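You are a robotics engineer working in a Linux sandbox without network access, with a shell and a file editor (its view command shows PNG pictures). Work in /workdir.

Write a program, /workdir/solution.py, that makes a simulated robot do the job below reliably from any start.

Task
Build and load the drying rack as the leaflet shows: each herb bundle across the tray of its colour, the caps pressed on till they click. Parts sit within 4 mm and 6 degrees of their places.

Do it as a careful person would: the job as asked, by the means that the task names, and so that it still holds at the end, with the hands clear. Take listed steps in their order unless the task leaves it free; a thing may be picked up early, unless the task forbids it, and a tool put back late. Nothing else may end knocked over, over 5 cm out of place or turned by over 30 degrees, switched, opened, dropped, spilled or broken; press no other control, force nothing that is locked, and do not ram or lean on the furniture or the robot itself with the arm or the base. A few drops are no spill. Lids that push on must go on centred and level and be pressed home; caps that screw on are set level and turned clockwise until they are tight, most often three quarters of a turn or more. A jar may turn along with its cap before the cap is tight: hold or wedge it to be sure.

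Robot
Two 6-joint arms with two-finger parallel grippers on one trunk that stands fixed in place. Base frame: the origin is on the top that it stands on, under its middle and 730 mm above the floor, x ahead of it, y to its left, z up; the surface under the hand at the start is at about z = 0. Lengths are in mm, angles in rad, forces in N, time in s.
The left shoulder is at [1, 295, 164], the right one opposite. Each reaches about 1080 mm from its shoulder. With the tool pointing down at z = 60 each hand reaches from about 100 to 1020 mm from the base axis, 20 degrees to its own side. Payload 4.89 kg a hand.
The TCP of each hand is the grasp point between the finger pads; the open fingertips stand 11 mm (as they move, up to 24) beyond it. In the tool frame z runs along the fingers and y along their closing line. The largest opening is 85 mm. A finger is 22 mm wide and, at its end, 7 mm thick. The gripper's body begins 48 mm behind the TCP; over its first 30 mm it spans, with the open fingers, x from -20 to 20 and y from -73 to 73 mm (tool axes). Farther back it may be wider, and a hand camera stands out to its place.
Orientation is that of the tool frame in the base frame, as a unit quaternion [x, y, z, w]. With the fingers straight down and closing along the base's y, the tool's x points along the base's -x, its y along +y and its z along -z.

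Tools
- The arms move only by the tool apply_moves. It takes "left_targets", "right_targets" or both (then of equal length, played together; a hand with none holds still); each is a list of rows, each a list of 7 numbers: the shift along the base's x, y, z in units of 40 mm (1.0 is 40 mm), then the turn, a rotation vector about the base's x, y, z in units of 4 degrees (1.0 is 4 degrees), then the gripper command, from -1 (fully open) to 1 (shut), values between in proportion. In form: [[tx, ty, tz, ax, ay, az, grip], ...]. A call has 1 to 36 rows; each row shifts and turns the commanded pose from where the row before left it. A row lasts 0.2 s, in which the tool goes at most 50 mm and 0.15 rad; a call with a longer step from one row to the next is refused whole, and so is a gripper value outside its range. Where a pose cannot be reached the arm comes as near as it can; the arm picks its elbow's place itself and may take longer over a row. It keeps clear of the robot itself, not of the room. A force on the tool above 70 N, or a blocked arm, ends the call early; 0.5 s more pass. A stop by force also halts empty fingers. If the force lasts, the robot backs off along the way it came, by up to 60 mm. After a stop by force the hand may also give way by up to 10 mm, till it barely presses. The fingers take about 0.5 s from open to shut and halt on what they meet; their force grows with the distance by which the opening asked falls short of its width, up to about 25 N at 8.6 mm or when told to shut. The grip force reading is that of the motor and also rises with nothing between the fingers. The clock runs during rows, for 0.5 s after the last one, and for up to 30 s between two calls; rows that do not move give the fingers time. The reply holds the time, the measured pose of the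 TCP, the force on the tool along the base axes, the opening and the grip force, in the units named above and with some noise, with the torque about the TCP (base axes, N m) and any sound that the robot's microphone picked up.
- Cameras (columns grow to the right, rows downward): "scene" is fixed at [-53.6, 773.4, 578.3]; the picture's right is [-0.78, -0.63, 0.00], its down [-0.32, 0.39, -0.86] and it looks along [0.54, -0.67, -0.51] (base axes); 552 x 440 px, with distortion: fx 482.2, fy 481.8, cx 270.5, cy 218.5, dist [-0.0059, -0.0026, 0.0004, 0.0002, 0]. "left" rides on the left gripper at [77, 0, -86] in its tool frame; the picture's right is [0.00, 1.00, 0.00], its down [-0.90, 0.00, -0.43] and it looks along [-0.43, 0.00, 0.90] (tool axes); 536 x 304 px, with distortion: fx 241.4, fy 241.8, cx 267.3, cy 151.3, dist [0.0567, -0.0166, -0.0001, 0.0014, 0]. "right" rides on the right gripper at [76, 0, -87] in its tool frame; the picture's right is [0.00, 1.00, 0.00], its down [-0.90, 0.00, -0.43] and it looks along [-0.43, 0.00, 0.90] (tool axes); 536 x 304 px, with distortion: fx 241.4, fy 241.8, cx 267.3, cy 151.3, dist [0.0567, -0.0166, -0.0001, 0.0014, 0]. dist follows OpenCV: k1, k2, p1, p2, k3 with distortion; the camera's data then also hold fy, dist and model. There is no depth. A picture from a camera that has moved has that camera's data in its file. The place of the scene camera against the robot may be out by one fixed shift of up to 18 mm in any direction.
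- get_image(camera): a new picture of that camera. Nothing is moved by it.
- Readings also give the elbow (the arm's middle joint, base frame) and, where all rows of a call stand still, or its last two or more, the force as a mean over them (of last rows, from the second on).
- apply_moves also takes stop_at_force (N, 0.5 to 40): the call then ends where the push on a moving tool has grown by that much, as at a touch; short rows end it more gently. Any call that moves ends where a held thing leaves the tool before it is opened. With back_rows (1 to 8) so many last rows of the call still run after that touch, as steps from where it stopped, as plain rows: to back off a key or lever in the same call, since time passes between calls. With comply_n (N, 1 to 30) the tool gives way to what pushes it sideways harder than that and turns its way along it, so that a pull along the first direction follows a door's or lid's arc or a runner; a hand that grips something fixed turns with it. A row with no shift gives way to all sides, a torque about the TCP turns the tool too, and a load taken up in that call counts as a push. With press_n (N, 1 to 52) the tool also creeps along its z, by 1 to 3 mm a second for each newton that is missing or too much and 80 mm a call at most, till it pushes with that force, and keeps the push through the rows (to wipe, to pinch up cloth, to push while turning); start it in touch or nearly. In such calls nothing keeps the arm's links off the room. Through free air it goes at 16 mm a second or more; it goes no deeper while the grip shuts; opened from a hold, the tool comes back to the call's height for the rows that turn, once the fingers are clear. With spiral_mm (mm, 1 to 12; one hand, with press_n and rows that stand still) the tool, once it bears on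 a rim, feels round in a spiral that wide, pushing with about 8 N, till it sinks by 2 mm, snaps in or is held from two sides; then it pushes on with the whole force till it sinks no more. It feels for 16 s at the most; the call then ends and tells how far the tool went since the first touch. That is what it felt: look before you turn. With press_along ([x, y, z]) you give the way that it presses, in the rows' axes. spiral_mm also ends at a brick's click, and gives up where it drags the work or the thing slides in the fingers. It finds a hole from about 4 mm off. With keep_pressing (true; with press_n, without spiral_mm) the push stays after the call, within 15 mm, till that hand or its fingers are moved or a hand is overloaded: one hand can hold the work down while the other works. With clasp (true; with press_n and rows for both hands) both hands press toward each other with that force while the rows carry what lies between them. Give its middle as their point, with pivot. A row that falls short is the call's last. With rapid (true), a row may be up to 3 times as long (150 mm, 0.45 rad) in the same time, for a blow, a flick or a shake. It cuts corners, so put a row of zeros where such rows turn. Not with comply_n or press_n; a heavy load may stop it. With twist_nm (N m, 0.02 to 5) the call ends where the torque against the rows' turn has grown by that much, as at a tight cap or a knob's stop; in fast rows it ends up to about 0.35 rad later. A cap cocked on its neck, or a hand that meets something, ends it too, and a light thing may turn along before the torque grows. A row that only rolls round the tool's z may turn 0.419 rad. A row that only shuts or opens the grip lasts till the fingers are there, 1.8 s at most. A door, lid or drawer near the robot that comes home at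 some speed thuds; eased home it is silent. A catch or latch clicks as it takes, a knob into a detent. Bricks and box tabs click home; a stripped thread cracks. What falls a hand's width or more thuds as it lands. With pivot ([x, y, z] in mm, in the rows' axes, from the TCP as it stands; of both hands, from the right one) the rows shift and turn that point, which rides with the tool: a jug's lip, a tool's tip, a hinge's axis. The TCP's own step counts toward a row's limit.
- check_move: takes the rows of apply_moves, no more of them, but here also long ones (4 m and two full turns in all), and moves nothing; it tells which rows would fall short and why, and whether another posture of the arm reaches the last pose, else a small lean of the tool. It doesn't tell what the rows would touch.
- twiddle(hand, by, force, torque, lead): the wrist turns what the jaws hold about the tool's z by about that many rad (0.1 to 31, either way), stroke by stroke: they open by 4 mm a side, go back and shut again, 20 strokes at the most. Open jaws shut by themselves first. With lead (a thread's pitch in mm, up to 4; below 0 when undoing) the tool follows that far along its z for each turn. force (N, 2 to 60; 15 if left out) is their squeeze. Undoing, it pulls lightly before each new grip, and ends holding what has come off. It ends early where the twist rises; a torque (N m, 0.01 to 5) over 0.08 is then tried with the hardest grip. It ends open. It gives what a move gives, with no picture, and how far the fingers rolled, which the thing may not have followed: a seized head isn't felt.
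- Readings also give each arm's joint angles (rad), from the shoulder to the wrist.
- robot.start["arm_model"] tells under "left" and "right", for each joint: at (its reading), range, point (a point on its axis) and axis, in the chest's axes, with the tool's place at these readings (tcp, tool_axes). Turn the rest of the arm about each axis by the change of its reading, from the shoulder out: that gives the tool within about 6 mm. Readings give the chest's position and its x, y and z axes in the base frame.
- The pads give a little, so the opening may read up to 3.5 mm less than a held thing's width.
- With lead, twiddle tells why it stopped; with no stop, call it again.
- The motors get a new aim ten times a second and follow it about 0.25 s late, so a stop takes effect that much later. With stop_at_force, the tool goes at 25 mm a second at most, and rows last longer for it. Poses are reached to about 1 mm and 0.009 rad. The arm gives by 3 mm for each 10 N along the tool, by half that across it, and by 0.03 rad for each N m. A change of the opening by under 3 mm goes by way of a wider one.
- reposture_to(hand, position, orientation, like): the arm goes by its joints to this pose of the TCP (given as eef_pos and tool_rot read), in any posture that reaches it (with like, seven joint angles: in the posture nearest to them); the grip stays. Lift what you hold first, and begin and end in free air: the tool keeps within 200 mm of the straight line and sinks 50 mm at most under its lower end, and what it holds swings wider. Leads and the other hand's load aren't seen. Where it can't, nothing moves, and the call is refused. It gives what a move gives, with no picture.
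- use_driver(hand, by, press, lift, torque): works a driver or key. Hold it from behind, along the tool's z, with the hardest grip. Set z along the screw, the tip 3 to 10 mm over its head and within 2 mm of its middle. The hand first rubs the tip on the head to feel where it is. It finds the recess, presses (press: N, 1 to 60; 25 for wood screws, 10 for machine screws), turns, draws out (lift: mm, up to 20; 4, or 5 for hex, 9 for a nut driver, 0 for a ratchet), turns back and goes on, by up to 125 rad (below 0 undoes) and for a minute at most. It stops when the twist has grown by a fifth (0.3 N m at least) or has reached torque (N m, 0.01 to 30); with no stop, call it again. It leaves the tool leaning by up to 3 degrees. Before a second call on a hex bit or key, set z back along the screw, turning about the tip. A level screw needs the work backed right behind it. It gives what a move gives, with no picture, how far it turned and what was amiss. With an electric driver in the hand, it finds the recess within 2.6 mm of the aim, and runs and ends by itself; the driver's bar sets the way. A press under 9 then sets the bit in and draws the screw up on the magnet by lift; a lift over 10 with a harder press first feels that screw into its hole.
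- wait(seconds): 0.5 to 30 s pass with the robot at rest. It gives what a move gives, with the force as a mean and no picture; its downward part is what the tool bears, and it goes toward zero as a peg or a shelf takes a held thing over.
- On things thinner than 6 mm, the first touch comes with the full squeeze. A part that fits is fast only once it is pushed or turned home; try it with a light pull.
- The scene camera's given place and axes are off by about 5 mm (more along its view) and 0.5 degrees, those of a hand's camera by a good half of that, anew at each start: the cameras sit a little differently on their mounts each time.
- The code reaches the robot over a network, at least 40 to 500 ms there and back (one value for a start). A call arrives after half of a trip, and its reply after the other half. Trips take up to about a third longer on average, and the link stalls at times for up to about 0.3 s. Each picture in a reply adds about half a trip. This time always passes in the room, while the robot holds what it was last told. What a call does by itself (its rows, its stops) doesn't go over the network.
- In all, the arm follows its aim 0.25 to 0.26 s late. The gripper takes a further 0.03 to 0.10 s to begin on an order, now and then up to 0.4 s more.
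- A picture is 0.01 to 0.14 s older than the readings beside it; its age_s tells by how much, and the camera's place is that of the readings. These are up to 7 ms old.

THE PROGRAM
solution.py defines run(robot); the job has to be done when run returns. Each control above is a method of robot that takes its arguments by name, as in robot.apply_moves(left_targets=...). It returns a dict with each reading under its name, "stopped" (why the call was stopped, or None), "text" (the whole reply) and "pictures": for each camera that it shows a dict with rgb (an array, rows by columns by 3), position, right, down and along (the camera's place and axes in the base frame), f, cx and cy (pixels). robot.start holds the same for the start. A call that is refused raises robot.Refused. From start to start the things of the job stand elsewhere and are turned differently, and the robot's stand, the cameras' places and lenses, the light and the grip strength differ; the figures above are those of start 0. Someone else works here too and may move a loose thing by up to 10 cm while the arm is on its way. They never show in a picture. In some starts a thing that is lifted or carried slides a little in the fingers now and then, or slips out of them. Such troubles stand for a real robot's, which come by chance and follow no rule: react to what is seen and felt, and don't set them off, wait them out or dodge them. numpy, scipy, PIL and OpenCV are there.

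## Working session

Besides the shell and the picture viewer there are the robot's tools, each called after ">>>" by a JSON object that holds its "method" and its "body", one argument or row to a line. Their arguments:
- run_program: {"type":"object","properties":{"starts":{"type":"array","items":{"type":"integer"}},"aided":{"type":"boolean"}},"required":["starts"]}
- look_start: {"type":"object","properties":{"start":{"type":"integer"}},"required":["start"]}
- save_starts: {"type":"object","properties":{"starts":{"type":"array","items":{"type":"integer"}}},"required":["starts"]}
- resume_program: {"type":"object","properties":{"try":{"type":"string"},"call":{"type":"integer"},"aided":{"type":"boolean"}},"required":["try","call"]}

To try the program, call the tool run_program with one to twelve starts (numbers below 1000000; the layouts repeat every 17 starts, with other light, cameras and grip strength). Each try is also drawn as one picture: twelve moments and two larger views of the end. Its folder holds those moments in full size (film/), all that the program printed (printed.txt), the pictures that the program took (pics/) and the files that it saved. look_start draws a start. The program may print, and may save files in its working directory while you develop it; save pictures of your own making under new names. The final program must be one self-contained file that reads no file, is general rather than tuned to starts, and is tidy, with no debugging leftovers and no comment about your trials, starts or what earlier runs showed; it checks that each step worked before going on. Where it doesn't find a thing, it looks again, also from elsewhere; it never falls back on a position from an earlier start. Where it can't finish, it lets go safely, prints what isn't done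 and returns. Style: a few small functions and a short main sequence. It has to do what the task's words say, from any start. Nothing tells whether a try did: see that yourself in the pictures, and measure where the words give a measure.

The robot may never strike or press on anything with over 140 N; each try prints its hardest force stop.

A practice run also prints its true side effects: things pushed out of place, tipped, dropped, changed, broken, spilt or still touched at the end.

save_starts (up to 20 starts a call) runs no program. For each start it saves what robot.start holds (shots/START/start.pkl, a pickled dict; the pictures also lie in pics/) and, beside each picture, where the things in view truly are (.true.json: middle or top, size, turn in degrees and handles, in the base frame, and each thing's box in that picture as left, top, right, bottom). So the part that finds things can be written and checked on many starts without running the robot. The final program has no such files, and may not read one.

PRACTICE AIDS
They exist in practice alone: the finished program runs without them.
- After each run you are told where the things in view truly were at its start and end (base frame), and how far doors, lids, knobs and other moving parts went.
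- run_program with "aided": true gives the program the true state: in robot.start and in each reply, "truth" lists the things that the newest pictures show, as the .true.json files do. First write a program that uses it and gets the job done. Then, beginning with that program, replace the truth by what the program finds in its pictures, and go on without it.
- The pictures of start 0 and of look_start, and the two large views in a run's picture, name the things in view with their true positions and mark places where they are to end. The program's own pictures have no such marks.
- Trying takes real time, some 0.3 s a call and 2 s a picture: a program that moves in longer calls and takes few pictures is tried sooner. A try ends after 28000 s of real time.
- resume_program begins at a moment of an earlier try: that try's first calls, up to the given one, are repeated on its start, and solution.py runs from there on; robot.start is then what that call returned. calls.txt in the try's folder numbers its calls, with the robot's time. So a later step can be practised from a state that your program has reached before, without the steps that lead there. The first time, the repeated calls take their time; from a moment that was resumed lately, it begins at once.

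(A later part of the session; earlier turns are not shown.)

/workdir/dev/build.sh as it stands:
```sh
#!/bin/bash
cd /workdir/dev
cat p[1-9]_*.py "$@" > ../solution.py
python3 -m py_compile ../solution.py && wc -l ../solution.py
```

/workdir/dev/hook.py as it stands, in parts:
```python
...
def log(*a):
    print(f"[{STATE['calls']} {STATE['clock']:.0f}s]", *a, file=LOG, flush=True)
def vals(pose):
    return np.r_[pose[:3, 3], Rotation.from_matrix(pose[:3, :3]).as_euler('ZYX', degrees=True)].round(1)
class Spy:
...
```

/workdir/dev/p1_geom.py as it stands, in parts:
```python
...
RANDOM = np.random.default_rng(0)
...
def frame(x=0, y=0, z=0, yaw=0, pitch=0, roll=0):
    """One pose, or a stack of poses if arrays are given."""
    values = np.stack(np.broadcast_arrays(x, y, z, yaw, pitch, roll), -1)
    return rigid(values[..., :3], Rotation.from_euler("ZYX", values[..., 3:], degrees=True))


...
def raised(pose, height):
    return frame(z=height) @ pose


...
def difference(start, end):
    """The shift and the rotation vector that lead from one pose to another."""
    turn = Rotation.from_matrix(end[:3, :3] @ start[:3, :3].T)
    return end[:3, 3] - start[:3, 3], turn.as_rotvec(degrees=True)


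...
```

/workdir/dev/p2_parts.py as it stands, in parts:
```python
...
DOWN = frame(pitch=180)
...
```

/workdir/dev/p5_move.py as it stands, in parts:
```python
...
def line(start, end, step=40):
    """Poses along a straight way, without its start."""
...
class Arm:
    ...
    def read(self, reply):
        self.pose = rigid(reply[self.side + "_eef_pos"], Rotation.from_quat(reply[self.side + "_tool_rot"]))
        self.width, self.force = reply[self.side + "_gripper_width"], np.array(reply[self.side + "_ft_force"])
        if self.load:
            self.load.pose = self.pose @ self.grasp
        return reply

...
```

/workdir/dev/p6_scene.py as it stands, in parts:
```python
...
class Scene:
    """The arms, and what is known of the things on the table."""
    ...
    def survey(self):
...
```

```bash
cd /workdir; head -30 runs/006_start0/printed.txt | cut -c1-125
```

```text
(-180, 260, 0) (0, 0, 0) perr [0.3 2.9 0.2] aerr [-0.23 -0.11  0.  ] qerr mrad [ 9.3  5.2 -3.   2.2  5.2  9.3] [ 0.269 -0.183
(0, 0, 0) (0, 0, 0) perr [0.7 2.4 0.2] aerr [0. 0. 0.] qerr mrad [ 5.3  5.2 -3.   0.2  0.2  5.3] [ 0.265 -0.183  1.77   1.585
(0, 0, 0) (0, 0, 0) perr [0.8 2.4 0.2] aerr [0. 0. 0.] qerr mrad [ 5.3  5.2 -3.   2.2  0.2  5.3] [ 0.265 -0.183  1.77   1.587
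(0, 0, 0) (0, 0, 0) perr [0.8 2.4 0.2] aerr [0. 0. 0.] qerr mrad [ 5.3  5.2 -3.   2.2  0.2  5.3] [ 0.265 -0.183  1.77   1.587
(0.3, 0, 0) (0, 0, 0) perr [0.5 2.4 0.2] aerr [0. 0. 0.] qerr mrad [ 5.5  4.6 -2.5  2.1  0.2  5.5] [ 0.265 -0.183  1.77   1.5
(0.3, 0, 0) (0, 0, 0) perr [0.2 2.4 0.2] aerr [0. 0. 0.] qerr mrad [ 5.7  4.  -2.   1.9  0.2  5.7] [ 0.265 -0.183  1.77   1.5
(0.3, 0, 0) (0, 0, 0) perr [ 0.5  1.8 -0.1] aerr [0. 0. 0.] qerr mrad [ 2.9  3.3 -1.5  1.8  0.2  2.9] [ 0.262 -0.183  1.77   
(0.3, 0, 0) (0, 0, 0) perr [0.7 0.8 0. ] aerr [0. 0. 0.] qerr mrad [ 1.1  2.7 -3.   1.7  0.2  1.1] [ 0.26  -0.183  1.768  1.5
(0.3, 0, 0) (0, 0, 0) perr [0.4 0.8 0. ] aerr [0. 0. 0.] qerr mrad [ 1.3  2.1 -2.5  1.6  0.2  1.3] [ 0.26  -0.183  1.768  1.5
(0.3, 0, 0) (0, 0, 0) perr [0.1 0.8 0. ] aerr [0. 0. 0.] qerr mrad [ 1.5  1.4 -2.   1.4  0.2  1.5] [ 0.26  -0.183  1.768  1.5
(0.3, 0, 0) (0, 0, 0) perr [-0.2  0.8  0. ] aerr [0. 0. 0.] qerr mrad [ 1.6  0.8 -1.5  1.3  0.2  1.6] [ 0.26  -0.183  1.768  
(0.3, 0, 0) (0, 0, 0) perr [0.4 0.1 1.1] aerr [0. 0. 0.] qerr mrad [-0.2  0.2 -3.  -2.8  0.2 -0.2] [ 0.258 -0.183  1.766  1.5
(-0.3, 0, 0) (0, 0, 0) perr [0.3 0.6 0.2] aerr [0. 0. 0.] qerr mrad [-0.4  0.8 -1.5  1.3  0.2 -0.4] [ 0.258 -0.183  1.768  1.
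(-0.3, 0, 0) (0, 0, 0) perr [0.6 0.6 0.2] aerr [0. 0. 0.] qerr mrad [-0.5  1.4 -2.   1.4  0.2 -0.5] [ 0.258 -0.183  1.768  1.
(-0.3, 0, 0) (0, 0, 0) perr [0.9 0.6 0.2] aerr [0. 0. 0.] qerr mrad [-0.7  2.1 -2.5  1.6  0.2 -0.7] [ 0.258 -0.183  1.768  1.
(-0.3, 0, 0) (0, 0, 0) perr [1.2 0.6 0.2] aerr [0. 0. 0.] qerr mrad [-0.9  2.7 -3.   1.7  0.2 -0.9] [ 0.258 -0.183  1.768  1.
(-0.3, 0, 0) (0, 0, 0) perr [-0.1  0.6  0.1] aerr [0. 0. 0.] qerr mrad [ 0.9  1.3  0.5 -0.2  0.2  0.9] [ 0.26  -0.185  1.772 
(-0.3, 0, 0) (0, 0, 0) perr [0.3 0.6 0.1] aerr [0. 0. 0.] qerr mrad [ 0.7  2.  -0.  -0.1  0.2  0.7] [ 0.26  -0.185  1.772  1.
(-0.3, 0, 0) (0, 0, 0) perr [0.6 0.6 0.1] aerr [0. 0. 0.] qerr mrad [ 0.5  2.6 -0.5  0.1  0.2  0.5] [ 0.26  -0.185  1.772  1.
(-0.3, 0, 0) (0, 0, 0) perr [-0.   0.  -0.1] aerr [0. 0. 0.] qerr mrad [ 0.3  0.2 -0.   0.2  0.2  0.3] [ 0.26  -0.188  1.773 
(0, 0.3, 0) (0, 0, 0) perr [ 0.1 -0.2  0. ] aerr [0. 0. 0.] qerr mrad [-0.4 -0.2  0.3  0.1  0.2 -0.4] [ 0.26  -0.188  1.773  
(0, 0.3, 0) (0, 0, 0) perr [ 0.1 -0.5  0. ] aerr [0. 0. 0.] qerr mrad [-1.1 -0.6  0.6  0.   0.2 -1.1] [ 0.26  -0.188  1.773  
(0, 0.3, 0) (0, 0, 0) perr [-0.4 -0.2  0. ] aerr [0. 0. 0.] qerr mrad [ 0.2 -1.   0.9 -0.1  0.2  0.2] [ 0.262 -0.188  1.773  
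(0, 0.3, 0) (0, 0, 0) perr [-0.4 -0.5  0. ] aerr [0. 0. 0.] qerr mrad [-0.5 -1.4  1.3 -0.1  0.2 -0.5] [ 0.262 -0.188  1.773  
(0, 0.3, 0) (0, 0, 0) perr [-0.4 -0.8  0. ] aerr [0. 0. 0.] qerr mrad [-1.2 -1.8  1.6 -0.2  0.2 -1.2] [ 0.262 -0.188  1.773  
(0, 0.3, 0) (0, 0, 0) perr [-0.4 -1.1  0.8] aerr [0. 0. 0.] qerr mrad [-1.9 -2.2  0.9 -2.3  0.2 -1.9] [ 0.262 -0.188  1.772  
(0, 0.3, 0) (0, 0, 0) perr [-0.8 -0.9  0. ] aerr [0. 0. 0.] qerr mrad [-0.6 -2.6  2.3 -0.4  0.2 -0.6] [ 0.264 -0.188  1.773  
(0, 0.3, 0) (0, 0, 0) perr [ 0.1 -0.6  0.3] aerr [0. 0. 0.] qerr mrad [-1.3 -0.1 -0.4 -0.5  0.2 -1.3] [ 0.264 -0.185  1.77   
(5, 0, 0) (0, 0, 0) perr [-0.   0.8  0.3] aerr [0. 0. 0.] qerr mrad [ 1.9  1.4 -0.9 -0.5  0.2  1.9] [ 0.264 -0.173  1.761  1.
(-5, 0, 0) (0, 0, 0) perr [0.8 0.3 0.1] aerr [0. 0. 0.] qerr mrad [-0.3  1.9 -2.4 -0.5  0.2 -0.3] [ 0.265 -0.183  1.768  1.58
```

```bash
cd /workdir/runs/010_start4; ls *.jpg; python3 - <<'E'
import cv2,numpy as np,glob
fs=[glob.glob(f'*_{n}.jpg')[0] for n in ('hover','at','over','over_fit')]
ims=[cv2.imread(f) for f in fs]
cv2.imwrite('/tmp/a.png',np.vstack([np.hstack([i[:,136:936] for i in ims[:2]]),np.hstack([i[:,136:936] for i in ims[2:]])]))
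E
```

```text
d001_survey.jpg
d002_survey.jpg
d003_survey.jpg
d004_survey.jpg
d005_survey.jpg
d006_survey.jpg
d007_survey.jpg
d008_survey.jpg
d009_hover.jpg
d010_at.jpg
d011_over.jpg
d012_over_fit.jpg
d013_after.jpg
d014_seated.jpg
d015_released.jpg
```

View /tmp/a.png

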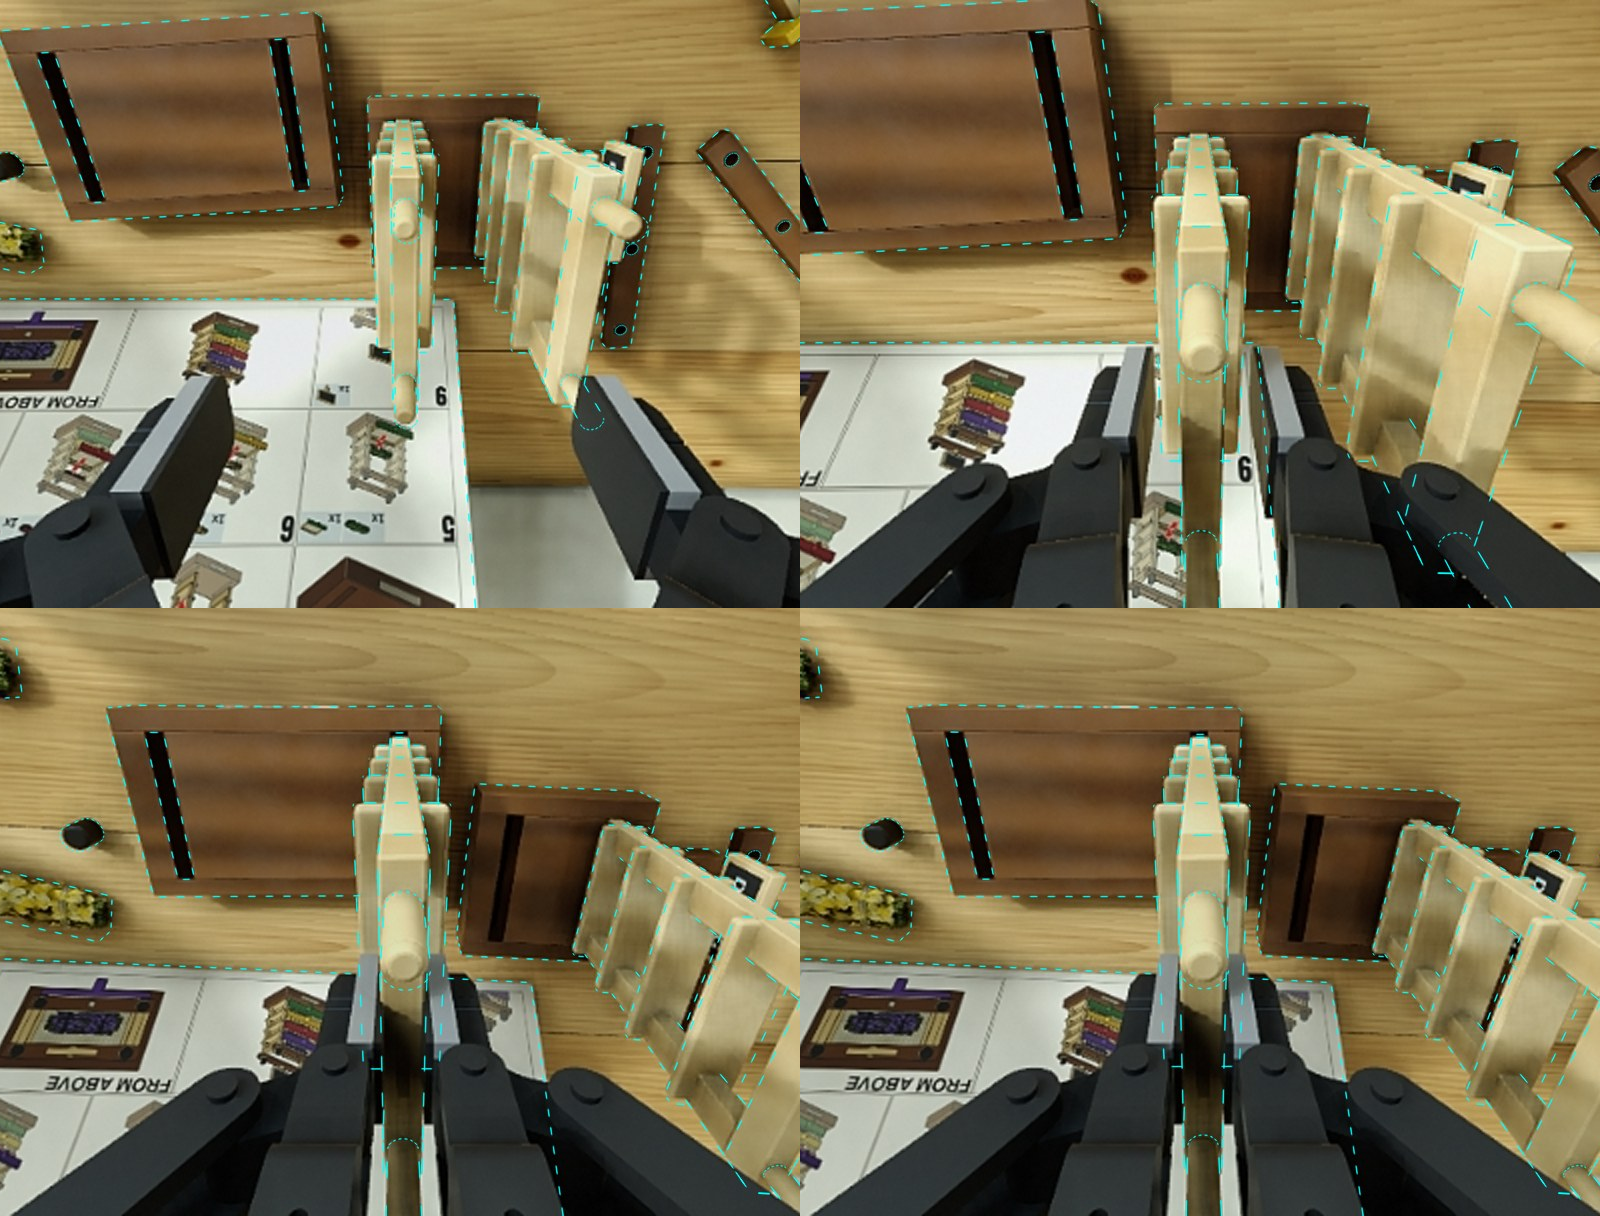

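```bash
cd /workdir/dev; cat > exp2.py <<'E'
def run(robot):
    robot = Spy(robot); scene = Scene(robot)
    np.set_printoptions(precision=2, suppress=True, linewidth=200)
    try:
        arm = scene.arms[1]; aim = [arm.pose]; log('start', vals(arm.pose))
        def mv(poses, **kw):
            rows = [[*map(float, s / 40), *map(float, t / 4), -1.] for s, t in map(difference, [aim[0], *poses], poses)]
            r = arm.read(robot.apply_moves(left_targets=rows, **kw)); aim[0] = poses[-1]
            s, t = difference(aim[0], arm.pose); return np.r_[s, t]
        P = frame(400, 100, 330) @ DOWN
        log(mv(line(arm.pose, raised(arm.pose, 90)))); log(mv(line(aim[0], P)))
        def trial(name, f, n=12):
            e = np.array([f(i) for i in range(n)]); log(name, 'mean', e.mean(0), 'std', e.std(0), 'y', e[:, 1].round(1))
        def jump(i): mv([P @ frame(*RANDOM.normal(0, 2, 2), -6)]); return P @ frame(*RANDOM.normal(0, .5, 3))
        trial('one row', lambda i: mv([jump(i)]))
        trial('one row + 5 rest', lambda i: mv([jump(i)] * 6))
        trial('slow', lambda i: mv(line(*(lambda g: (aim[0], g))(jump(i)), 1), stop_at_force=5))
        trial('very slow', lambda i: mv(line(*(lambda g: (aim[0], g))(jump(i)), .3)))
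        def dither(i):
            g = jump(i); return mv([g @ frame(a * np.cos(k * 2.1), a * np.sin(k * 2.1), 0) for k, a in enumerate(np.linspace(3, 0, 10))])
        trial('dither', dither)
        def wait(i):
            mv([jump(i)]); arm.read(robot.wait(seconds=3)); return np.r_[difference(aim[0], arm.pose)]
        trial('wait', wait)
        trial('comply', lambda i: mv(line(*(lambda g: (aim[0], g))(jump(i)), 2), comply_n=2))
        log('x walk', np.array([mv([aim[0] @ frame(.25, 0, 0)])[:3] for i in range(16)]).T)
        log('y walk', np.array([mv([aim[0] @ frame(0, .25, 0)])[:3] for i in range(16)]).T)
        log('y back', np.array([mv([aim[0] @ frame(0, -.25, 0)])[:3] for i in range(16)]).T)
        log('z walk', np.array([mv([aim[0] @ frame(0, 0, .5)])[:3] for i in range(16)]).T)
        log('rest', np.array([mv([aim[0]])[:3] for i in range(10)]).T)
    except Exception:
        log(traceback.format_exc())
E
./build.sh hook.py exp2.py
```

```text
854 ../solution.py
```

>>> {"method": "resume_program", "body": {
  "try": "010_start4",
  "call": 1
}}

```text
start 4: the program ran to its end; ended at 364 s after 256 calls; force stops 0; side effects: none; picture: runs/011_start4/film.png
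truly, at the start (base frame, mm): rack foot middle [397.0, 29.0, 16.0], turned -87.0 degrees; ladder side middle [438.0, 237.0, 121.0], turned -90.0 degrees; top rail middle [489.0, 348.0, 6.0], turned 4.0 degrees; ladder side middle [438.0, 173.0, 121.0], turned -90.0 degrees; top rail middle [473.0, 454.0, 6.0], turned -134.0 degrees; green drying tray middle [148.0, -208.0, 12.0], turned 41.0 degrees; mint bundle middle [537.0, -257.0, 9.0], turned -176.0 degrees; yellow drying tray middle [275.0, 438.0, 12.0], turned 134.0 degrees; chamomile bundle middle [479.0, -160.0, 9.0], turned -100.0 degrees; red drying tray middle [215.0, -426.0, 12.0], turned 132.0 degrees; rose bundle middle [224.0, -65.0, 9.0], turned -12.0 degrees; purple drying tray middle [169.0, 157.0, 12.0], turned -43.0 degrees; lavender bundle middle [323.0, -181.0, 9.0], turned 80.0 degrees; drying sign middle [438.0, 303.0, 54.0], turned 0.0 degrees; dowel cap middle [613.0, -284.0, 9.0], turned -6.0 degrees; dowel cap middle [518.0, -351.0, 9.0], turned 50.0 degrees
truly, at the end (base frame, mm): rack foot middle [397.0, 29.0, 16.0], turned -87.0 degrees; ladder side middle [438.0, 237.0, 121.0], turned -90.0 degrees; top rail middle [489.0, 348.0, 6.0], turned 4.0 degrees; ladder side middle [438.0, 173.0, 121.0], turned -90.0 degrees; top rail middle [473.0, 454.0, 6.0], turned -134.0 degrees; green drying tray middle [148.0, -208.0, 12.0], turned 41.0 degrees; mint bundle middle [537.0, -257.0, 9.0], turned -176.0 degrees; yellow drying tray middle [275.0, 438.0, 12.0], turned 134.0 degrees; chamomile bundle middle [479.0, -160.0, 9.0], turned -100.0 degrees; red drying tray middle [215.0, -426.0, 12.0], turned 132.0 degrees; drying sign middle [438.0, 303.0, 54.0], turned 0.0 degrees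; dowel cap middle [613.0, -284.0, 9.0], turned -6.0 degrees; dowel cap middle [518.0, -351.0, 9.0], turned 50.0 degrees; dowel cap middle [565.0, -459.0, 9.0], turned -17.0 degrees; rack leaflet middle [632.0, 5.0, 133.0], turned -90.0 degrees
```

```bash
cd /workdir; cat runs/011*/log.txt | cut -c1-260
```

```text
[0 0s] start [505.9 242.8 255.2 180.    0.  180. ]
[1 3s] [ 0.4  -0.2  -0.6   0.   -0.11  0.  ]
[2 4s] [-0.8   0.8  -2.2   0.23 -0.11  0.  ]
[26 25s] one row mean [-0.11  0.15 -0.31  0.    0.    0.  ] std [0.28 0.39 0.6  0.   0.   0.  ] y [ 0.5  0.9  0.2  0.6  0.1  0.3  0.1 -0.6  0.1 -0.3 -0.3  0.1]
[50 57s] one row + 5 rest mean [-0.02 -0.57  0.23  0.    0.    0.  ] std [0.32 0.25 0.22 0.   0.   0.  ] y [-0.3 -0.8 -0.3 -0.3 -0.3 -0.8 -0.7 -0.8 -0.3 -0.8 -0.7 -0.7]
[74 92s] slow mean [ 0.22 -0.1  -0.04  0.    0.    0.  ] std [0.42 0.31 0.43 0.   0.   0.  ] y [-0.6 -0.1 -0.6  0.4 -0.1 -0.3  0.5  0.2 -0.2 -0.1 -0.3 -0. ]
[98 167s] very slow mean [0.28 2.03 1.61 0.   0.   0.  ] std [0.64 1.23 1.17 0.   0.   0.  ] y [0.1 0.8 0.6 1.2 1.2 2.3 1.8 2.1 2.9 3.4 3.7 4.1]
[122 209s] dither mean [0.01 3.66 2.67 0.   0.   0.  ] std [0.36 0.45 0.29 0.   0.   0.  ] y [3.2 3.4 3.1 3.6 3.5 3.3 3.3 4.2 4.5 3.6 4.  4.2]
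[158 273s] wait mean [0.13 3.89 2.61 0.   0.   0.  ] std [0.82 0.39 0.42 0.   0.   0.  ] y [4.3 3.6 3.8 4.3 3.7 4.5 3.8 4.  4.4 3.9 3.5 3.1]
[182 300s] comply mean [-1.24  4.53  3.58  0.    0.    0.  ] std [1.06 0.51 0.63 0.   0.   0.  ] y [4.3 4.  4.  4.  4.2 3.9 4.7 4.6 5.  4.9 5.2 5.5]
[198 314s] x walk [[-2.47 -2.22 -1.97 -1.62 -1.47 -1.82 -1.47 -1.22 -1.87 -2.22 -1.87 -1.62 -1.37 -1.12 -1.57 -1.32]
 [ 5.49  5.49  5.49  5.09  5.19  5.99  5.99  5.99  5.29  6.09  6.09  6.09  6.09  6.09  5.29  5.29]
 [ 3.83  3.83  3.83  4.73  4.83  4.63  4.63  4.63  3.33  3.53  4.63  4.53  4.53  4.53  4.53  4.53]]
[214 328s] y walk [[-1.62 -1.52 -2.32 -2.22 -1.42 -1.22 -1.22 -1.22 -1.22 -1.22 -1.22 -1.22 -1.22 -1.22 -1.22 -0.92]
 [ 5.24  4.79  5.54  5.29  5.64  4.99  4.74  4.79  4.44  4.19  3.94  3.69  4.84  4.49  4.24  5.09]
 [ 3.33  4.33  4.63  4.53  4.33  3.23  3.33  4.13  4.13  4.13  4.13  4.13  4.33  3.03  3.13  3.63]]
[230 342s] y back [[-0.92 -1.72 -1.62 -1.62 -1.82 -1.82 -1.82 -1.82 -0.92 -0.92 -0.92 -0.92 -0.92 -0.92 -1.62 -1.62]
 [ 5.34  4.99  5.24  5.49  4.84  5.19  5.44  5.69  5.34  5.69  5.94  6.19  6.44  6.59  5.84  6.09]
 [ 3.63  3.63  3.63  3.63  4.13  4.13  4.13  4.13  4.03  4.13  4.13  4.13  4.13  4.13  4.23  4.23]]
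[246 355s] z walk [[-1.32 -1.32 -1.52 -1.52 -2.12 -1.12 -1.12 -1.32 -1.32 -0.52 -1.72 -1.72 -1.72 -1.82 -1.82 -1.92]
 [ 5.89  5.89  5.99  5.99  5.59  4.59  4.59  4.69  4.69  5.29  5.69  5.69  5.69  5.59  5.59  5.49]
 [ 3.43  3.93  3.63  4.13  4.43  3.83  4.43  4.03  4.53  3.63  3.43  3.93  4.43  3.73  4.33  3.53]]
[256 364s] rest [[-2.02 -1.92 -1.92 -1.92 -1.92 -1.92 -1.92 -1.92 -1.92 -1.92]
 [ 5.49  5.49  5.49  5.49  5.49  5.49  5.49  5.49  5.49  5.49]
 [ 3.63  3.63  3.53  3.63  3.53  3.53  3.63  3.53  3.53  3.53]]
```

```bash
cd /workdir/runs/010_start4; python3 - <<'E'
import cv2,numpy as np,glob
ims=[cv2.resize(cv2.imread(f),None,fx=.5,fy=.5,interpolation=cv2.INTER_AREA) for f in sorted(glob.glob('*survey.jpg'))]
ims.append(ims[0]*0)
cv2.imwrite('/tmp/a.png',np.vstack([np.hstack(ims[i:i+3]) for i in (0,3,6)]))
E
```

```text
(no output)
```

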